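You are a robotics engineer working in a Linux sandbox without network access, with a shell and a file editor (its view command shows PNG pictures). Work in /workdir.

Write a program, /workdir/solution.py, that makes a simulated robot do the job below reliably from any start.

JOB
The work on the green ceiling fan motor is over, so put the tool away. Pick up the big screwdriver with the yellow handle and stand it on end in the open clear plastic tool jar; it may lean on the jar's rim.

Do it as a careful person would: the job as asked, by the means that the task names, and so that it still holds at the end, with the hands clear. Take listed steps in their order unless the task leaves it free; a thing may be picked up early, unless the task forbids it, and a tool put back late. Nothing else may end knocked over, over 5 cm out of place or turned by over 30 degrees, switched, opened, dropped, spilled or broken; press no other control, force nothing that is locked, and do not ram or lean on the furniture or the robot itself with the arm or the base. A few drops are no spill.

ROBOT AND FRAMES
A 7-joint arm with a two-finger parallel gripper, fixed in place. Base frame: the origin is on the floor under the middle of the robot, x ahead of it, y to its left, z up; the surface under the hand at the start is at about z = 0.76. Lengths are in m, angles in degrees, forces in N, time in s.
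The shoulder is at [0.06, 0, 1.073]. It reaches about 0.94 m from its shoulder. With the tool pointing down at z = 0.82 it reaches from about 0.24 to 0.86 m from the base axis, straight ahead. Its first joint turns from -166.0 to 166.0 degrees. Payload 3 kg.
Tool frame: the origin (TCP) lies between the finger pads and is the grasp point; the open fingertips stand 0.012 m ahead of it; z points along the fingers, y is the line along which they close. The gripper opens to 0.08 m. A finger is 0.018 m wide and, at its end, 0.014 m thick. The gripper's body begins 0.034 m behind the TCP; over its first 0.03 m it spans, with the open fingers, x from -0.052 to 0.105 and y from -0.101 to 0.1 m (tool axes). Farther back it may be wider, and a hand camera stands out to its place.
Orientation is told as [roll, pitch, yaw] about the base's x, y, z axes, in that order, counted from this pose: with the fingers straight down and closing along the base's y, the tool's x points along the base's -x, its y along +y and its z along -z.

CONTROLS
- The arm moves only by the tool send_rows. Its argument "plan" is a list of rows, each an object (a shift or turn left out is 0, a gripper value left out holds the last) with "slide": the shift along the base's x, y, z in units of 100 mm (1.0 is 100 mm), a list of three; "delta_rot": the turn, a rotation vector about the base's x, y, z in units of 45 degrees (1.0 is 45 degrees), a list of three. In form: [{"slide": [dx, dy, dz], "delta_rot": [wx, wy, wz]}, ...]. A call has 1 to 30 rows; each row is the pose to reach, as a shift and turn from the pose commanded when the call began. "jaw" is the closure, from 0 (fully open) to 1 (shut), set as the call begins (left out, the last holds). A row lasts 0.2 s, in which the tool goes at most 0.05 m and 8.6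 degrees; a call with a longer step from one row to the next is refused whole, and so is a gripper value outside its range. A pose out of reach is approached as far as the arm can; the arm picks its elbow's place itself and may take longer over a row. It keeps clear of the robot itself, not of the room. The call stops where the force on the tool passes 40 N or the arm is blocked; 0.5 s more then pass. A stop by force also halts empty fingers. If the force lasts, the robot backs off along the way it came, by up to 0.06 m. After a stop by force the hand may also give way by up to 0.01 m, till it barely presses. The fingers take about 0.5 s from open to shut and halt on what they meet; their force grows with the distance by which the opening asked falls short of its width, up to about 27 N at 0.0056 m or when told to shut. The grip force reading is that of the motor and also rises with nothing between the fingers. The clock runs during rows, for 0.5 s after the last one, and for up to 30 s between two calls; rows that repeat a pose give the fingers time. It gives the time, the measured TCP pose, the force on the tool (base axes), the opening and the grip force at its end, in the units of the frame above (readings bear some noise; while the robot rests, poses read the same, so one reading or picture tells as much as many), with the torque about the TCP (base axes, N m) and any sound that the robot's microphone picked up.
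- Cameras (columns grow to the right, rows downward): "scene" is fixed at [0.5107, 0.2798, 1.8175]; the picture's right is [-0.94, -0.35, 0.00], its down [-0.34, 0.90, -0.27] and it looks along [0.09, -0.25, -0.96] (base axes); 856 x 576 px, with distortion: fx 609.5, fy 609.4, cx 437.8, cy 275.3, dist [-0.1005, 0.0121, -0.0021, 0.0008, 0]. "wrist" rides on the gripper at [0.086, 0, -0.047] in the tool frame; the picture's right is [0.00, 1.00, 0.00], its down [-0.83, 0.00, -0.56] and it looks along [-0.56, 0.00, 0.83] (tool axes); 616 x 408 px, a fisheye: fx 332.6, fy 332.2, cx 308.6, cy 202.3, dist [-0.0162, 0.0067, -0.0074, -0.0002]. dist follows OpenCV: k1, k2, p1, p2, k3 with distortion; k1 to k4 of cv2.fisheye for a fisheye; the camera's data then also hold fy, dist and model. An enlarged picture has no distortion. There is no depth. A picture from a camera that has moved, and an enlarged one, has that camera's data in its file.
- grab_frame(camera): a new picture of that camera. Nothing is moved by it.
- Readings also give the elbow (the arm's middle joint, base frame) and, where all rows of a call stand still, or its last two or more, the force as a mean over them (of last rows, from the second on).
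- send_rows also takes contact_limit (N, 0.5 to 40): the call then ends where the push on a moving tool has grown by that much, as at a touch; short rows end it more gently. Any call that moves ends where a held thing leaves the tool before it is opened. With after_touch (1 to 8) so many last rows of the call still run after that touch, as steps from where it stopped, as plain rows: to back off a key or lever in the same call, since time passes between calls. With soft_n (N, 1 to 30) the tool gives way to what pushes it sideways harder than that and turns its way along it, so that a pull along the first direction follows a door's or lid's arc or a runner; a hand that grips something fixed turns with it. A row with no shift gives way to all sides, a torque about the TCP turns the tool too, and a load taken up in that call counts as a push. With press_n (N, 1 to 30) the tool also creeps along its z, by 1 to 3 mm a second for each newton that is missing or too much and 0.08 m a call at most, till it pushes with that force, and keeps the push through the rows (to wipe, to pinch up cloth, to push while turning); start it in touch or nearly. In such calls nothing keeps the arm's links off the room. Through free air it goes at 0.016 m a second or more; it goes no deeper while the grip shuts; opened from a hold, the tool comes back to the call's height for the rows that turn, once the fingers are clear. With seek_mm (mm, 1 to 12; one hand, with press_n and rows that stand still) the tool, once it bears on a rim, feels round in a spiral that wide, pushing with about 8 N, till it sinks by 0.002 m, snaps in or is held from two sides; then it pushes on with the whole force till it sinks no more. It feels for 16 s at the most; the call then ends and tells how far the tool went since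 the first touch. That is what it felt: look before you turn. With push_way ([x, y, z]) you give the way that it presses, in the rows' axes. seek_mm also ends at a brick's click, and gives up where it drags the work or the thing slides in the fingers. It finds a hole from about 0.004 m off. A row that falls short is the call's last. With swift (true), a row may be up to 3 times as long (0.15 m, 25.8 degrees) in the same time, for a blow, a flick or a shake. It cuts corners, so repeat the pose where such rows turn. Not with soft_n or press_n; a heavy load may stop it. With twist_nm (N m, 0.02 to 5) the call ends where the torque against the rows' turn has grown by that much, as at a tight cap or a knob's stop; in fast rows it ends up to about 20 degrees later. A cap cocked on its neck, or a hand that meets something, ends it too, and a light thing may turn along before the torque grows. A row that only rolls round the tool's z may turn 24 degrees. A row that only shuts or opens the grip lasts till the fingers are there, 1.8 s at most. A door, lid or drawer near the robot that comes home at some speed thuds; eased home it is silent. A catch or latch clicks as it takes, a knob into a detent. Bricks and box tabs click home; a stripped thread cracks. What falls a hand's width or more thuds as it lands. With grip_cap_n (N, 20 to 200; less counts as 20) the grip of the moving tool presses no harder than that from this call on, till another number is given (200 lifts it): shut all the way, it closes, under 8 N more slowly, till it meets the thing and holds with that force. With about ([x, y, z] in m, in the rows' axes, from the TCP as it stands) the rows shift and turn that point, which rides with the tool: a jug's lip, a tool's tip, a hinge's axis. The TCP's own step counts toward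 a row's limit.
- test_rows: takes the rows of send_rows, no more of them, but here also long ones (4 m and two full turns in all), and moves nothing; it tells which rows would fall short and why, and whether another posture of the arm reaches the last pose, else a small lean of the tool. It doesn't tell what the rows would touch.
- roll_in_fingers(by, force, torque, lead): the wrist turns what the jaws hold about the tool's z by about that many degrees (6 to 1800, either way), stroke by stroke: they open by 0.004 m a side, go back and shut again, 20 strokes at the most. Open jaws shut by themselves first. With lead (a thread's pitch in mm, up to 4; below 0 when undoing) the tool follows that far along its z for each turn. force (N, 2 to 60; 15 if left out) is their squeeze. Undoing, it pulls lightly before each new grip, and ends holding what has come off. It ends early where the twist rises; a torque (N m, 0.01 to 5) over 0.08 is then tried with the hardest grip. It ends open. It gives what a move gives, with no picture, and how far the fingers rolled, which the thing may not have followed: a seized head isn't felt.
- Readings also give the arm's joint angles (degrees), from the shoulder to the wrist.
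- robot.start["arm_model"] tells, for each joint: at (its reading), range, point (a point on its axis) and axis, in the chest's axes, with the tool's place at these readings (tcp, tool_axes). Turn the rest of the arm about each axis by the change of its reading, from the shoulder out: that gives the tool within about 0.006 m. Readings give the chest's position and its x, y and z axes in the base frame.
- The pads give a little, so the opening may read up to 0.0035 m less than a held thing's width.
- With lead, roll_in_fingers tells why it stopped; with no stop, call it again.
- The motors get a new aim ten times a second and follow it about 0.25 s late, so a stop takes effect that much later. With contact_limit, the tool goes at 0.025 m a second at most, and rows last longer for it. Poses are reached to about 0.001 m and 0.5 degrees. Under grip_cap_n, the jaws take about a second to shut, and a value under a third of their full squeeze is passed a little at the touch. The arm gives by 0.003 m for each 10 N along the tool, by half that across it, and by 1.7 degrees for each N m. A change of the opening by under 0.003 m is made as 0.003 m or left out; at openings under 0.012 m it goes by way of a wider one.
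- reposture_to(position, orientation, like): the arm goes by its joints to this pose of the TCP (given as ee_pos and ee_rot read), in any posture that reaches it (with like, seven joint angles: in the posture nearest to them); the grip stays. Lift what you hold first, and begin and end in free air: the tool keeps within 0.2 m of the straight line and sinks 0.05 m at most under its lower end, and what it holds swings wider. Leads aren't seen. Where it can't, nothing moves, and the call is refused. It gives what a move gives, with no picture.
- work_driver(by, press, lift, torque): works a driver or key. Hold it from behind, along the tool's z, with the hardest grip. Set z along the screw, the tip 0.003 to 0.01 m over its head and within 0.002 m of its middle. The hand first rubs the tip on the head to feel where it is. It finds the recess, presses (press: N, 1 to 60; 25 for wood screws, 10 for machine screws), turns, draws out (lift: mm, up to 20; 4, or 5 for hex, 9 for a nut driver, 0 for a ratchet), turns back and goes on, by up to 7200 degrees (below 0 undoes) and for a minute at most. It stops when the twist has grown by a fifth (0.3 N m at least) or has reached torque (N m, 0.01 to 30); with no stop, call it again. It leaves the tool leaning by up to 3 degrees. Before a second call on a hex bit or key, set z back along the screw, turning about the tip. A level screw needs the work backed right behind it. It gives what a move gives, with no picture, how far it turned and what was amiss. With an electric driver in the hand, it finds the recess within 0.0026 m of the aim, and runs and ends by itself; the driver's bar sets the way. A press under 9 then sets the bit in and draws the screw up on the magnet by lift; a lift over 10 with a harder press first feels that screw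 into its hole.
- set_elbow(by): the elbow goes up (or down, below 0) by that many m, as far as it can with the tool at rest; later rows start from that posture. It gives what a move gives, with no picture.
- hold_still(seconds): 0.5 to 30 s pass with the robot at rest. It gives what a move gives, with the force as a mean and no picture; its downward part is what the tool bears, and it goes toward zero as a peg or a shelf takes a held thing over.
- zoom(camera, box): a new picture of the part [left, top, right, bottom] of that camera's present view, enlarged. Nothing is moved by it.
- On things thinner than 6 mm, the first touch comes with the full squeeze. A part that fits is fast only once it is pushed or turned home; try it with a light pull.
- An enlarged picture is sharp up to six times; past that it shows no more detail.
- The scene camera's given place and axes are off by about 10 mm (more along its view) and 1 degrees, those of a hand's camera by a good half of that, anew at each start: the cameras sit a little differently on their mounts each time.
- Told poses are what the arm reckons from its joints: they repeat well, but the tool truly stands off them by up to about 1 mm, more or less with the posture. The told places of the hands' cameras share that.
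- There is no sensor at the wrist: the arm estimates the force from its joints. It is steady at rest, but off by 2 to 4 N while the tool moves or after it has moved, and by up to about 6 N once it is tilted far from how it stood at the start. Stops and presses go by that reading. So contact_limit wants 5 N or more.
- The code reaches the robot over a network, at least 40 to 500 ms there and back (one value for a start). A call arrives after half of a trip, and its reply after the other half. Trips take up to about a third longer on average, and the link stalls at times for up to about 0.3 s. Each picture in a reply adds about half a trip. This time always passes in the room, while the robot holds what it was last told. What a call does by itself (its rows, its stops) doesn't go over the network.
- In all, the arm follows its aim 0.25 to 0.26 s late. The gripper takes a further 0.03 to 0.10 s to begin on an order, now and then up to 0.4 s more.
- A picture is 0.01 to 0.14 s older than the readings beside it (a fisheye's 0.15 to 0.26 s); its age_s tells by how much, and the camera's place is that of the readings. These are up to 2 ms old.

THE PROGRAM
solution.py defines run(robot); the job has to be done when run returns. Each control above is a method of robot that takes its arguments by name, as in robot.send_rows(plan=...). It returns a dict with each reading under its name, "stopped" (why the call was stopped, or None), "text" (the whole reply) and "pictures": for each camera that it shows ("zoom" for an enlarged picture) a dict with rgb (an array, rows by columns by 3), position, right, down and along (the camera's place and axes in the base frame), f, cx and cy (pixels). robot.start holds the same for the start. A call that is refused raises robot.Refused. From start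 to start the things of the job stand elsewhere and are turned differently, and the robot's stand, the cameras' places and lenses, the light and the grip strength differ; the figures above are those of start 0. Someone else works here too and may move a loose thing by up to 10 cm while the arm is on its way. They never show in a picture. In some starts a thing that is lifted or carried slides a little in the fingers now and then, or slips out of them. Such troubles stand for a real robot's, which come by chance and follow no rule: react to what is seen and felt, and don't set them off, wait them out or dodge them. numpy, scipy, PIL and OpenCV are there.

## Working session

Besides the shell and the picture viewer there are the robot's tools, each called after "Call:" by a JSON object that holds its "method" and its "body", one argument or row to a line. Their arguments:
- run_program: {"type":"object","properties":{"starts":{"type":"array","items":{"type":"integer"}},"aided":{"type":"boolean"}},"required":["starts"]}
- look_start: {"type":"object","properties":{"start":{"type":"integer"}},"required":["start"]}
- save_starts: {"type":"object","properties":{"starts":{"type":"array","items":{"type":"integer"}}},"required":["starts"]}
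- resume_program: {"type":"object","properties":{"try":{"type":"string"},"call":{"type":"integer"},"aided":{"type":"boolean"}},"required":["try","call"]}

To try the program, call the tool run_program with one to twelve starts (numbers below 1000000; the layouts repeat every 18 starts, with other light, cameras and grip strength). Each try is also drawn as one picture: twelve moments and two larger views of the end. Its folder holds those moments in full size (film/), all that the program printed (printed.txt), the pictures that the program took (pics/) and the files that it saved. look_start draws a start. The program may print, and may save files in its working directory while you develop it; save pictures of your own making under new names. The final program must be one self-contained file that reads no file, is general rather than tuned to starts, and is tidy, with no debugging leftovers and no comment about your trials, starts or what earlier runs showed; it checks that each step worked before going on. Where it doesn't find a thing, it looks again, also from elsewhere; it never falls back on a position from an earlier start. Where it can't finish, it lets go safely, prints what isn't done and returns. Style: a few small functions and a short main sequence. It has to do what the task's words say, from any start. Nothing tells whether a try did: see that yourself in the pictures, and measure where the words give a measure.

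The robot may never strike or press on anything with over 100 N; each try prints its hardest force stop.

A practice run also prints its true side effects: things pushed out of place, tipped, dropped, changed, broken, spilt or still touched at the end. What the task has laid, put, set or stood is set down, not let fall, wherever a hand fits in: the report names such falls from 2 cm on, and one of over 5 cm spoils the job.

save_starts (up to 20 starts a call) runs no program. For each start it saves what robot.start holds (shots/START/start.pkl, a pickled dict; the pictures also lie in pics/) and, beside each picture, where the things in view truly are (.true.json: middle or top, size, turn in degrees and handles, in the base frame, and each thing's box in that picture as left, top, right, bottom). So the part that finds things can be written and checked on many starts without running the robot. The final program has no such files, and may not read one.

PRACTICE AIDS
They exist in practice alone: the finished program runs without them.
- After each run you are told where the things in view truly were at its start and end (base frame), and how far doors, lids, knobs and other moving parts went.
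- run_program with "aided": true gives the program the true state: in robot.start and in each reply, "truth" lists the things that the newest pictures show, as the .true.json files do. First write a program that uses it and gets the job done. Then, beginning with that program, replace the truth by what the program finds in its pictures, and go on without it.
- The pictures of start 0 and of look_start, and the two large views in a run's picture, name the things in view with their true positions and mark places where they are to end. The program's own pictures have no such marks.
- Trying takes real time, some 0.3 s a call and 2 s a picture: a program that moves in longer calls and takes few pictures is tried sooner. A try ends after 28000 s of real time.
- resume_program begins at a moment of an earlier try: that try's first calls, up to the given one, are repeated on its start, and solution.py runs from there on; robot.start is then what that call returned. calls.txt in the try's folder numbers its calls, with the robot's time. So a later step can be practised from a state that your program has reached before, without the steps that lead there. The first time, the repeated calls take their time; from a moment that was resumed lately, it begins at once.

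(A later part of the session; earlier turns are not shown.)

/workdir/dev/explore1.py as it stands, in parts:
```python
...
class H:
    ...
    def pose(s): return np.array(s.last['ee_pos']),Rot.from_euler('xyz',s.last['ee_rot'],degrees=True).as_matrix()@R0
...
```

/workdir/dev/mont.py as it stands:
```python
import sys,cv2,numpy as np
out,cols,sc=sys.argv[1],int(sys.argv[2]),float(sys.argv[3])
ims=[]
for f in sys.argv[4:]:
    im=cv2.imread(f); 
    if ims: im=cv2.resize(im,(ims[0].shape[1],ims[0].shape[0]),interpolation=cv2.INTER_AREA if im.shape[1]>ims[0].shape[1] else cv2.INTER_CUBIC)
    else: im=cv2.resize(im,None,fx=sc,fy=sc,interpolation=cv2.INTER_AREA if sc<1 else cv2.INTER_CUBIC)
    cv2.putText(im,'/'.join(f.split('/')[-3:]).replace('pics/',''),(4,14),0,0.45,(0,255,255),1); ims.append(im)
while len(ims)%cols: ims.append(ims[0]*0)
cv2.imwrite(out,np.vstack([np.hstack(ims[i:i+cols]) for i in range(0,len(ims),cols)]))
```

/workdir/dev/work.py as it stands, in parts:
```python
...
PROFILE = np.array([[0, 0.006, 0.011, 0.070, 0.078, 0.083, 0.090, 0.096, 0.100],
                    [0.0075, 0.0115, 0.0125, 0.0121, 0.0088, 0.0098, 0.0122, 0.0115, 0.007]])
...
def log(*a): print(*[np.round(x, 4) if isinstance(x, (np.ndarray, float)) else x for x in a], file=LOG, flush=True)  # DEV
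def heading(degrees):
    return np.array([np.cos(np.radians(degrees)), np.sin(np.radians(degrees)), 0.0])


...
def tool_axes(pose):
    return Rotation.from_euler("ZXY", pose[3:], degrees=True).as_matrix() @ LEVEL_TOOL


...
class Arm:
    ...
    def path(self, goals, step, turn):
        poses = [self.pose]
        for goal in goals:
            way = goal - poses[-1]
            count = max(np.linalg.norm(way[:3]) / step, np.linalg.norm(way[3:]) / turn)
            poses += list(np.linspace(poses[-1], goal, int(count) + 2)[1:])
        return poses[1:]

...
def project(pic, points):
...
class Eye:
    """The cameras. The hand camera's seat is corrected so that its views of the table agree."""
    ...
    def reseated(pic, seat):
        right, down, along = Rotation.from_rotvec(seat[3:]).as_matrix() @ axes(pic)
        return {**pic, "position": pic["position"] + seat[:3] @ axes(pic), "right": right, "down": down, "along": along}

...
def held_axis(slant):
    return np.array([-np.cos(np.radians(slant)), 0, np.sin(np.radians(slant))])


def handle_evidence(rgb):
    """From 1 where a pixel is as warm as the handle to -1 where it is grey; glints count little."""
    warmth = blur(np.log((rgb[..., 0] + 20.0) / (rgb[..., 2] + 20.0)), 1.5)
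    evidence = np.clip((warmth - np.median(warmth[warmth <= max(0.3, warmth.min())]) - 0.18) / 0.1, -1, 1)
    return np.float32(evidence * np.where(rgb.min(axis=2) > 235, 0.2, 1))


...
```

```bash
cd /workdir && python3 dev/mont.py /tmp/m.png 4 0.45 runs/020_start139/pics/{075,078,080,084}_zoom.png runs/020_start142/pics/{044,046,050,052}_zoom.png 2>&1 | tail -2; ls runs/020_start139/pics | grep "zoom.png" | head -12; cat runs/020_start139/pics/075_zoom.json; ls dev
```

```text
                                                                                               ^^^^^^^^
AttributeError: 'NoneType' object has no attribute 'shape'
010_zoom.png
040_zoom.png
075_zoom.png
078_zoom.png
081_zoom.png
084_zoom.png
086_zoom.png
105_zoom.png
136_zoom.png
148_zoom.png
162_zoom.png
173_zoom.png
{"position": [0.6503, 0.1006, 0.7973], "right": [-0.8913, -0.4536, 0.0016], "down": [-0.2882, 0.5691, 0.7702], "along": [-0.3502, 0.6859, -0.6379], "f": 1028.1, "cx": 317.9, "cy": -142.6, "age_s": 0.206}base1.py
cam.py
droptest.py
explore1.py
kin.py
log.txt
m.png
mont.py
strip.py
sum.sh
t1.py
t10.py
t11.py
t12.py
t13.py
t14.py
t15.py
t16.py
t17.py
t18.py
t19.py
t2.py
t20.py
t3.py
t4.py
t5.py
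t6.py
t7.py
t7b.py
t8.py
t9.py
vis.py
work.py
work_v1.py
```

```bash
cd /workdir && python3 dev/mont.py /tmp/m.png 4 0.5 runs/020_start139/pics/{075,078,081,084}_zoom.png runs/020_start142/pics/{044,046,050,052}_zoom.png 2>&1 | tail -2
```

```text
(no output)
```

View /tmp/m.png

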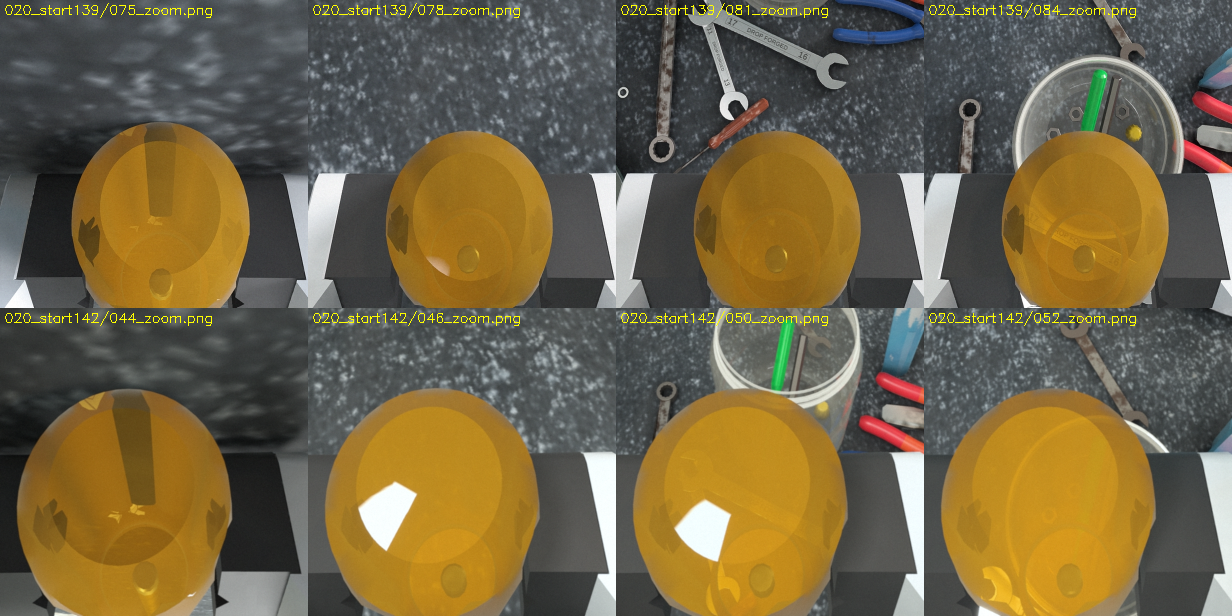

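```bash
cd /workdir && cat > dev/heldset.py <<'P'
"""Collect (zoom picture, pose, seat, logged fit) from the runs."""
import glob,re,json,pickle,numpy as np,cv2,os
out=[]
for d in sorted(glob.glob('/workdir/runs/0*')):
    n=int(os.path.basename(d)[:3])
    if n<11 or not os.path.exists(d+'/log.txt'): continue
    zs=sorted(glob.glob(d+'/pics/*_zoom.png'))
    L=open(d+'/log.txt').read().split('\n')
    seat=np.zeros(6);pose=None;k=0;first=False
    items=[]
    for l in L:
        if l.startswith('seat'): seat=np.array(re.search(r'\[(.*?)\]',l).group(1).split(),float)
        if l.startswith('go'):
            a,b=re.findall(r'\[(.*?)\]',l)[:2]; pose=np.array(a.split(),float)+np.array(b.split(),float); first=False
        if re.match(r'jaws \S+ 0 ',l): first=True
        if l.startswith('spot'): k+=1
        if l.startswith('held'):
            if k<len(zs): items.append(dict(run=os.path.basename(d),file=zs[k],pose=pose,seat=seat,first=first,fit=np.array(re.search(r'\[(.*?)\]',l).group(1).split(),float)))
            k+=1
    if k==len(zs): out+=items
    else: print('skip',d,k,len(zs))
pickle.dump(out,open('/workdir/dev/held.pkl','wb')); print(len(out),sum(i['first'] for i in out))
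P
python3 dev/heldset.py; cat > dev/t21.py <<'P'
import sys,pickle,json,cv2,numpy as np
sys.path.insert(0,'/workdir/dev'); import work as W
S=pickle.load(open('/workdir/dev/held.pkl','rb'))
def load(it):
    p=json.load(open(it['file'][:-3]+'json')); p={k:(np.array(v) if isinstance(v,list) else v) for k,v in p.items()}
    p['rgb']=cv2.imread(it['file'])[...,::-1].copy(); return W.Eye.reseated(p,it['seat'])
rings=np.array([[a,*(r*W.heading(t)[:2])] for a,r in W.PROFILE.T for t in range(0,360,10)])
def hull(pic,pose,v):
    pts=v[:3]/1000+rings@[W.held_axis(v[3]),[0,1,0],W.held_axis(v[3]+90)]
    return cv2.convexHull(np.int32(W.project(pic,pose[:3]+pts@W.tool_axes(pose).T)))
if __name__=='__main__':
    ims=[]
    sel=[i for i in S if i['run']=='020_start139'][:2]+[i for i in S if i['run']=='020_start142'][1:4]+[i for i in S if i['run']=='020_start141'][:1]
    for it in sel:
        pic=load(it); e=W.handle_evidence(pic['rgb']); im=cv2.cvtColor(np.uint8(127+127*e),cv2.COLOR_GRAY2BGR)
        im=np.uint8(0.5*im+0.5*pic['rgb'][...,::-1])
        cv2.polylines(im,[hull(pic,it['pose'],it['fit'])],True,(0,0,255),2)
        v=it['fit'].copy(); v[3]=16
        cv2.polylines(im,[hull(pic,it['pose'],v)],True,(255,0,0),1)
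        print(it['run'],it['fit'],it['seat'],pic['f'],pic['cy'])
        ims.append(cv2.resize(im,(460,460)))
    cv2.imwrite('/tmp/m.png',np.vstack([np.hstack(ims[:3]),np.hstack(ims[3:])]))
P
cd dev && python3 t21.py
```

```text
skip /workdir/runs/013_start104 23 103
skip /workdir/runs/013_start111 0 156
skip /workdir/runs/013_start112 7 9
skip /workdir/runs/013_start113 7 9
skip /workdir/runs/013_start114 7 9
skip /workdir/runs/013_start115 7 16
skip /workdir/runs/013_start116 7 9
skip /workdir/runs/013_start117 9 12
416 119
020_start139 [25.4259 -0.4673 -6.4672 35.5444] [ 0.0004 -0.0091  0.0068 -0.0059  0.0016 -0.0013] 1028.1 -142.6
020_start139 [20.6113 -0.2835 -4.2943 34.9164] [ 0.0004 -0.0091  0.0068 -0.0059  0.0016 -0.0013] 1028.1 -142.6
020_start142 [27.8603  0.6642 -4.8691 14.3893] [ 0.0051 -0.0009  0.0169  0.0156  0.0002 -0.0046] 1027.4 -142.5
020_start142 [27.5936  0.5828 -6.9626 24.8475] [ 0.0051 -0.0009  0.0169  0.0156  0.0002 -0.0046] 1027.4 -142.5
020_start142 [27.5214  0.7599 -3.7646 11.0741] [ 0.0051 -0.0009  0.0169  0.0156  0.0002 -0.0046] 1027.4 -142.5
020_start141 [25.4168 -0.0231 -2.799  15.9716] [ 0.0033  0.0046 -0.0117 -0.0008  0.0044  0.0011] 1028.9 -142.7
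```

View /tmp/m.png

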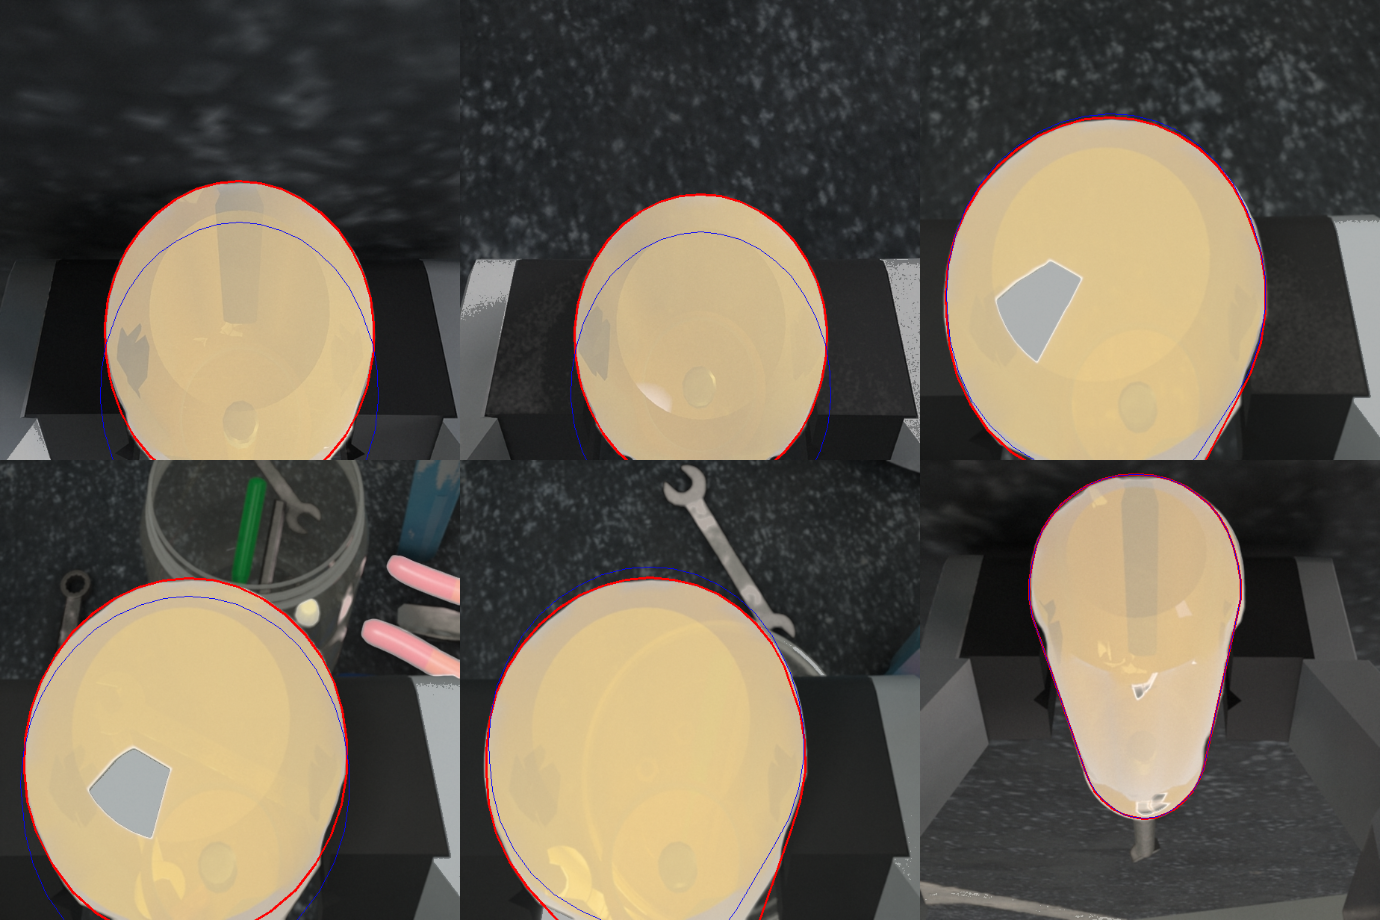

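```bash
cd /workdir/dev && cat > t22.py <<'P'
from t21 import *
seen={}
for it in S:
    if it['run'] in seen: continue
    pic=load(it); R=W.tool_axes(it['pose']); pos=(pic['position']-it['pose'][:3])@R; al=pic['along']@R
    pitch=np.degrees(np.arctan2(-al[0],al[2]))
    coll=it['pose'][:3]+R@(np.array([0,0,0.003])+0.073*W.held_axis(16)); tip=it['pose'][:3]+R@(np.array([0,0,0.003])+0.218*W.held_axis(16))
    seen[it['run']]=1
    fs=[j['fit'][3] for j in S if j['run']==it['run'] and j['first']]
    print(it['run'],np.round(1000*pos),'pitch %.0f'%pitch,'f %.0f cy %.0f'%(pic['f'],pic['cy']),'collar',np.round(W.project(pic,coll)),'tip',np.round(W.project(pic,tip)),np.round(fs[:3],1))
P
python3 t22.py
```

```text
011_start12 [ 81.   7. -45.] pitch 35 f 1027 cy -142 collar [256. 476.] tip [278. 574.] [16.2]
011_start13 [ 83.  -3. -49.] pitch 34 f 1029 cy -143 collar [333. 460.] tip [324. 567.] [16.2 16.1]
011_start2 [ 85.  -1. -41.] pitch 34 f 1027 cy -142 collar [291. 535.] tip [289. 617.] [15.8 15.7]
011_start4 [ 89.   6. -44.] pitch 34 f 1027 cy -142 collar [241. 524.] tip [259. 607.] [16.1]
011_start5 [ 87.   1. -54.] pitch 34 f 1030 cy -143 collar [301. 450.] tip [305. 565.] [15.8 16.1 16.1]
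011_start9 [ 81.   3. -52.] pitch 34 f 1028 cy -143 collar [277. 430.] tip [286. 549.] [16.3]
012_start100 [ 90.  -1. -39.] pitch 35 f 1028 cy -143 collar [303. 551.] tip [301. 615.] [14.2]
012_start101 [ 93.   3. -45.] pitch 34 f 1030 cy -143 collar [284. 522.] tip [292. 603.] [16.]
012_start102 [ 84.   2. -44.] pitch 34 f 1028 cy -143 collar [285. 508.] tip [289. 600.] [16.]
012_start103 [ 90.  -0. -57.] pitch 34 f 1030 cy -143 collar [307. 447.] tip [306. 563.] [16.  15.7]
012_start104 [ 81.  -7. -43.] pitch 34 f 1028 cy -143 collar [369. 499.] tip [347. 594.] [15.9]
012_start105 [ 83.  -0. -50.] pitch 35 f 1030 cy -143 collar [306. 448.] tip [305. 556.] [15.7 16. ]
012_start106 [ 88.   7. -49.] pitch 34 f 1030 cy -143 collar [248. 475.] tip [269. 575.] [15.9]
012_start107 [ 89.  -2. -55.] pitch 34 f 1029 cy -143 collar [326. 457.] tip [321. 573.] [16.2]
012_start108 [ 86.   3. -46.] pitch 34 f 1028 cy -143 collar [303. 500.] tip [312. 593.] [15.6]
012_start109 [ 91.  -2. -58.] pitch 34 f 1030 cy -143 collar [316. 445.] tip [309. 563.] [15.7]
012_start110 [ 76.   4. -42.] pitch 35 f 1027 cy -142 collar [282. 472.] tip [294. 571.] [16.1]
012_start111 [ 82.   2. -45.] pitch 35 f 1030 cy -143 collar [289. 486.] tip [295. 583.] [16.5]
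014_start0 [ 81.   3. -48.] pitch 34 f 1030 cy -143 collar [272. 474.] tip [281. 584.] [16.4]
014_start1 [ 88.   5. -48.] pitch 35 f 1028 cy -143 collar [258. 481.] tip [272. 576.] [16.  16.1]
014_start11 [ 91.   2. -55.] pitch 34 f 1030 cy -143 collar [287. 447.] tip [293. 559.] [15.7 15.3]
014_start3 [ 87.  -3. -51.] pitch 34 f 1027 cy -142 collar [334. 463.] tip [325. 569.] [16.1 16. ]
014_start4 [ 88.   6. -44.] pitch 34 f 1027 cy -142 collar [239. 520.] tip [258. 606.] [15.6 15.7]
014_start6 [ 78.  -0. -51.] pitch 34 f 1028 cy -143 collar [311. 429.] tip [309. 550.] [15.4 15.7 15.8]
014_start7 [ 83.  -3. -50.] pitch 34 f 1030 cy -143 collar [325. 465.] tip [316. 577.] [16.]
014_start8 [ 82.   0. -47.] pitch 35 f 1029 cy -143 collar [311. 466.] tip [310. 569.] [16.1 16. ]
016_start7 [ 84.  -3. -51.] pitch 34 f 1028 cy -143 collar [314. 461.] tip [306. 574.] [16.1]
017_start10 [ 91.   2. -42.] pitch 34 f 1029 cy -143 collar [274. 551.] tip [279. 625.] [15.1]
017_start12 [ 81.   7. -45.] pitch 35 f 1027 cy -142 collar [255. 473.] tip [277. 573.] [16.]
017_start14 [ 87.   9. -48.] pitch 34 f 1030 cy -143 collar [251. 488.] tip [276. 587.] [16.4 16.4 16. ]
017_start15 [ 85.  -4. -45.] pitch 35 f 1027 cy -142 collar [332. 491.] tip [318. 583.] [15.8]
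017_start16 [ 92.  -5. -59.] pitch 34 f 1029 cy -143 collar [353. 431.] tip [341. 549.] [16.]
017_start17 [ 86.  -3. -52.] pitch 33 f 1028 cy -143 collar [356. 474.] tip [347. 588.] [16.  15.7 15.8]
017_start2 [ 86.  -1. -42.] pitch 34 f 1027 cy -142 collar [292. 531.] tip [289. 614.] [15.3 15.7]
017_start4 [ 87.   6. -44.] pitch 34 f 1027 cy -142 collar [237. 517.] tip [254. 604.] [15.9 15.7]
017_start9 [ 79.   2. -51.] pitch 34 f 1028 cy -143 collar [273. 432.] tip [279. 552.] [16.2 16.1]
018_start111 [ 82.   2. -45.] pitch 34 f 1030 cy -143 collar [286. 489.] tip [294. 585.] [16.]
018_start120 [ 86.   0. -52.] pitch 35 f 1030 cy -143 collar [321. 427.] tip [322. 536.] [16.]
018_start121 [ 80.  -3. -45.] pitch 34 f 1028 cy -143 collar [318. 480.] tip [306. 580.] [16.1]
018_start122 [ 80.   5. -47.] pitch 34 f 1029 cy -143 collar [272. 467.] tip [288. 574.] [16.  15.9 16.1]
018_start123 [ 85.   0. -51.] pitch 34 f 1027 cy -142 collar [317. 455.] tip [318. 565.] [15.7]
018_start124 [ 90.   1. -47.] pitch 34 f 1028 cy -143 collar [322. 503.] tip [325. 596.] [15.7 15.6]
018_start125 [ 83.  -1. -43.] pitch 34 f 1028 cy -143 collar [330. 503.] tip [327. 592.] [15.9]
018_start126 [ 85.  -2. -49.] pitch 34 f 1029 cy -143 collar [359. 470.] tip [354. 572.] [15.8]
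018_start127 [ 87.  -3. -49.] pitch 35 f 1030 cy -143 collar [339. 469.] tip [333. 570.] [16.1 15.9 16. ]
018_start128 [ 82.   2. -37.] pitch 34 f 1029 cy -143 collar [276. 557.] tip [283. 626.] [15.6 14.9 15. ]
018_start129 [ 88.  -0. -51.] pitch 34 f 1028 cy -143 collar [306. 465.] tip [304. 570.] [16.1]
018_start130 [ 88.  -1. -43.] pitch 34 f 1030 cy -143 collar [310. 520.] tip [306. 602.] [15.9 15.7 15.9]
019_start104 [ 81.  -7. -44.] pitch 34 f 1028 cy -143 collar [366. 495.] tip [344. 592.] [16.2]
019_start120 [ 86.  -3. -52.] pitch 35 f 1030 cy -143 collar [341. 438.] tip [335. 549.] [15.5]
019_start127 [ 88.  -4. -50.] pitch 34 f 1030 cy -143 collar [347. 468.] tip [338. 570.] [15.6]
019_start128 [ 82.   4. -36.] pitch 34 f 1029 cy -143 collar [265. 564.] tip [277. 632.] [15.1 15.8]
020_start131 [ 86.  -1. -48.] pitch 35 f 1030 cy -143 collar [309. 471.] tip [307. 571.] [16.2]
020_start132 [ 92.   3. -53.] pitch 35 f 1030 cy -143 collar [292. 453.] tip [301. 556.] [15.8]
020_start133 [ 83.   2. -46.] pitch 34 f 1029 cy -143 collar [286. 483.] tip [293. 583.] [15.7 15.6 15.5]
020_start134 [ 92.   2. -55.] pitch 34 f 1029 cy -143 collar [301. 449.] tip [307. 559.] [15.7]
020_start135 [ 84.   3. -54.] pitch 34 f 1030 cy -143 collar [284. 443.] tip [293. 563.] [15.9]
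020_start136 [ 84.   5. -47.] pitch 34 f 1027 cy -142 collar [286. 482.] tip [300. 584.] [16.]
020_start137 [ 89.   6. -54.] pitch 35 f 1029 cy -143 collar [276. 437.] tip [294. 546.] [16.1]
020_start138 [ 78.  -2. -46.] pitch 35 f 1030 cy -143 collar [318. 461.] tip [310. 569.] [15.9]
020_start139 [ 89.  -0. -37.] pitch 34 f 1028 cy -143 collar [324. 592.] tip [323. 651.] [35.5 34.5 35.4]
020_start140 [ 88.  -1. -41.] pitch 34 f 1027 cy -142 collar [304. 551.] tip [301. 624.] [15.6]
020_start141 [ 88.   3. -60.] pitch 34 f 1029 cy -143 collar [301. 407.] tip [308. 534.] [16.]
020_start142 [ 76.   5. -33.] pitch 35 f 1027 cy -142 collar [292. 550.] tip [312. 613.] [15.4]
```

```bash
cd /workdir/dev && cat > t23.py <<'P'
from t21 import *
from scipy.optimize import minimize
from multiprocessing import Pool
SL=[4,10,16,22,28,34,40]
def prof(it):
    pic=load(it); pose=it['pose']; e=W.handle_evidence(pic['rgb']); turn=W.tool_axes(pose)
    def cover(v):
        pts=v[:3]/1000+rings@[W.held_axis(v[3]),[0,1,0],W.held_axis(v[3]+90)]
        h=cv2.convexHull(np.int32(16*W.project(pic,pose[:3]+pts@turn.T).clip(-2000,2000)))
        return cv2.fillConvexPoly(np.zeros_like(e),h,1,shift=4)
    out=[]
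    for s in SL:
        g=it['fit'][:3]
        r=minimize(lambda v:-np.vdot(cover(np.r_[v,s]),e),g,method='Nelder-Mead',options={'initial_simplex':g+2*np.eye(4,3),'xatol':0.05,'fatol':5})
        out.append((r.fun,r.x[2]+r.x[0]*np.tan(np.radians(s))))
    out=np.array(out); return it['run'],it['first'],it['fit'][3],np.round(100*(1-out[:,0]/out[:,0].min()),1),np.round(out[:,1],1)
sel=[i for i in S if i['run'] in('020_start139',)][:6]+[i for i in S if i['run'] in('020_start142','019_start128','012_start100')]+[i for i in S if i['run'] in('020_start141','020_start131')][::3]+[i for i in S if i['run']=='018_start128'][-4:]
with Pool(8) as p:
    for r in p.map(prof,sel): print(*r)
P
nproc; time python3 t23.py
```

```text
2
020_start139 True 35.5444 [1.2 0.5 0.6 0.5 0.3 0.  4.8] [ 1.9  3.3  4.8  6.9  8.9 11.1 13.6]
020_start139 False 34.9164 [2.4 1.2 0.5 0.2 0.1 0.  6.8] [ 3.5  4.6  5.5  7.   8.3  9.9 11.5]
020_start139 False 34.1524 [2.5 1.3 0.5 0.2 0.2 0.  5.8] [ 3.5  4.4  5.3  6.7  8.   9.5 11.2]
020_start139 False 34.6166 [2.2 1.  0.5 0.2 0.1 0.  5.9] [ 3.5  4.5  5.5  6.9  8.2  9.7 11.3]
020_start139 False 34.769 [2.2 1.  0.5 0.2 0.2 0.  6.2] [ 3.5  4.6  5.6  7.   8.3  9.9 11.4]
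020_start139 True 34.4842 [1.3 0.4 0.5 0.4 0.3 0.  4.2] [ 2.4  3.8  5.1  7.1  9.  11.2 13.6]
012_start100 True 14.2238 [2.3 0.5 0.  1.6 1.6 1.3 5. ] [ 2.1  3.3  4.1  5.8  7.8 10.  12.1]
012_start100 False 15.3168 [3.7 1.5 0.  1.4 1.4 1.2 5.1] [ 2.3  3.6  4.5  6.1  8.1 10.3 12.5]
012_start100 False 15.0992 [2.3 0.8 0.  1.4 1.4 1.1 4.6] [ 1.8  3.1  4.1  5.7  7.5  9.7 11.7]
012_start100 False 14.6628 [3.3 1.1 0.  1.4 1.5 1.2 4.5] [ 2.4  3.4  4.4  6.   7.9 10.1 12. ]
012_start100 False 13.9955 [2.3 0.3 0.  1.6 1.8 1.4 5.1] [ 2.2  3.4  4.3  5.8  7.8  9.9 11.8]
012_start100 False 14.6297 [2.6 0.9 0.  1.5 1.6 1.3 4.1] [ 2.1  3.3  4.2  5.7  7.7  9.8 11.8]
019_start128 True 15.1415 [3.3 1.3 0.  1.1 1.2 1.  1.6] [ 2.8  4.   5.   6.6  8.7 11.  13.5]
019_start128 True 15.8159 [3.8 1.7 0.  1.5 1.7 1.3 2.3] [ 3.5  4.6  5.6  7.   8.9 11.1 13.4]
019_start128 False 15.5917 [4.  1.8 0.  1.4 1.7 1.3 2.4] [ 3.8  5.   5.9  7.3  9.3 11.4 13.8]
019_start128 False 12.1908 [1.6 0.5 0.  1.3 1.5 1.1 2.9] [ 4.2  4.8  5.3  6.4  7.9  9.4 11. ]
019_start128 False 14.8398 [3.  1.  0.  1.2 1.3 1.1 3.3] [ 4.6  5.4  5.8  6.9  8.4 10.  11.7]
019_start128 False 15.051 [1.5 0.3 0.  1.3 1.5 1.2 3.2] [ 4.4  5.3  6.   7.2  8.8 10.5 12.1]
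019_start128 False 15.3674 [3.1 1.2 0.  1.2 1.4 1.2 3.5] [ 5.1  5.7  6.   7.   8.2  9.6 10.9]
020_start142 True 15.4232 [1.7 0.7 0.  0.1 0.  0.3 1.5] [ 0.6  2.1  3.6  5.4  7.7 10.  12.6]
020_start142 False 14.3893 [1.6 0.4 0.  0.1 0.  0.4 1.4] [-0.4  1.1  2.7  4.6  7.   9.5 12.3]
020_start142 False 24.8475 [1.6 0.4 0.  0.1 0.  0.3 1.3] [-0.4  1.2  2.7  4.7  7.1  9.5 12.2]
020_start142 False 11.0741 [1.1 0.1 0.  0.1 0.  0.2 1.2] [-0.2  1.3  2.9  4.9  7.2  9.6 12.3]
020_start142 False 12.1008 [0.8 0.  0.1 0.2 0.1 0.3 0.1] [-0.4  1.1  2.9  4.8  7.2  9.7 12.4]
020_start142 False 15.2069 [1.5 0.5 0.  0.1 0.  0.2 1.2] [-0.6  0.8  2.5  4.5  6.9  9.3 12. ]
020_start131 True 16.1529 [21.2 12.   0.  11.8 16.8 17.1 16.6] [ 5.9  7.2  4.8  5.1  6.8  9.6 12.5]
020_start131 False 15.836 [19.4 11.2  0.  11.3 16.5 16.9 16.4] [ 5.   6.8  4.7  5.3  7.   9.8 12.8]
020_start141 True 15.9716 [21.1 10.4  0.   9.7 22.4 25.2 25.2] [17.7  8.4  4.3  3.2  5.5  7.5 10.6]
020_start141 False 15.6861 [20.6 10.   0.  10.3 22.9 25.9 26. ] [17.7  8.9  4.1  3.5  5.8  7.4 10.6]
018_start128 True 15.6651 [3.2 1.4 0.  1.1 1.2 1.  2.1] [ 2.7  3.9  4.9  6.6  8.7 11.  13.5]
018_start128 True 15.2411 [3.  1.2 0.  0.9 1.1 0.8 2. ] [ 2.8  3.9  4.9  6.6  8.7 10.9 13.3]
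018_start128 False 26.584 [4.9 3.  1.2 0.4 0.  0.3 2.7] [ 2.8  4.   5.3  6.9  8.7 10.6 12.8]
018_start128 False 29.9743 [5.2 3.3 1.3 0.4 0.  0.2 3. ] [ 2.8  3.8  5.1  6.6  8.2 10.  12. ]
real	0m3.428s
user	0m6.068s
sys	0m0.201s
```

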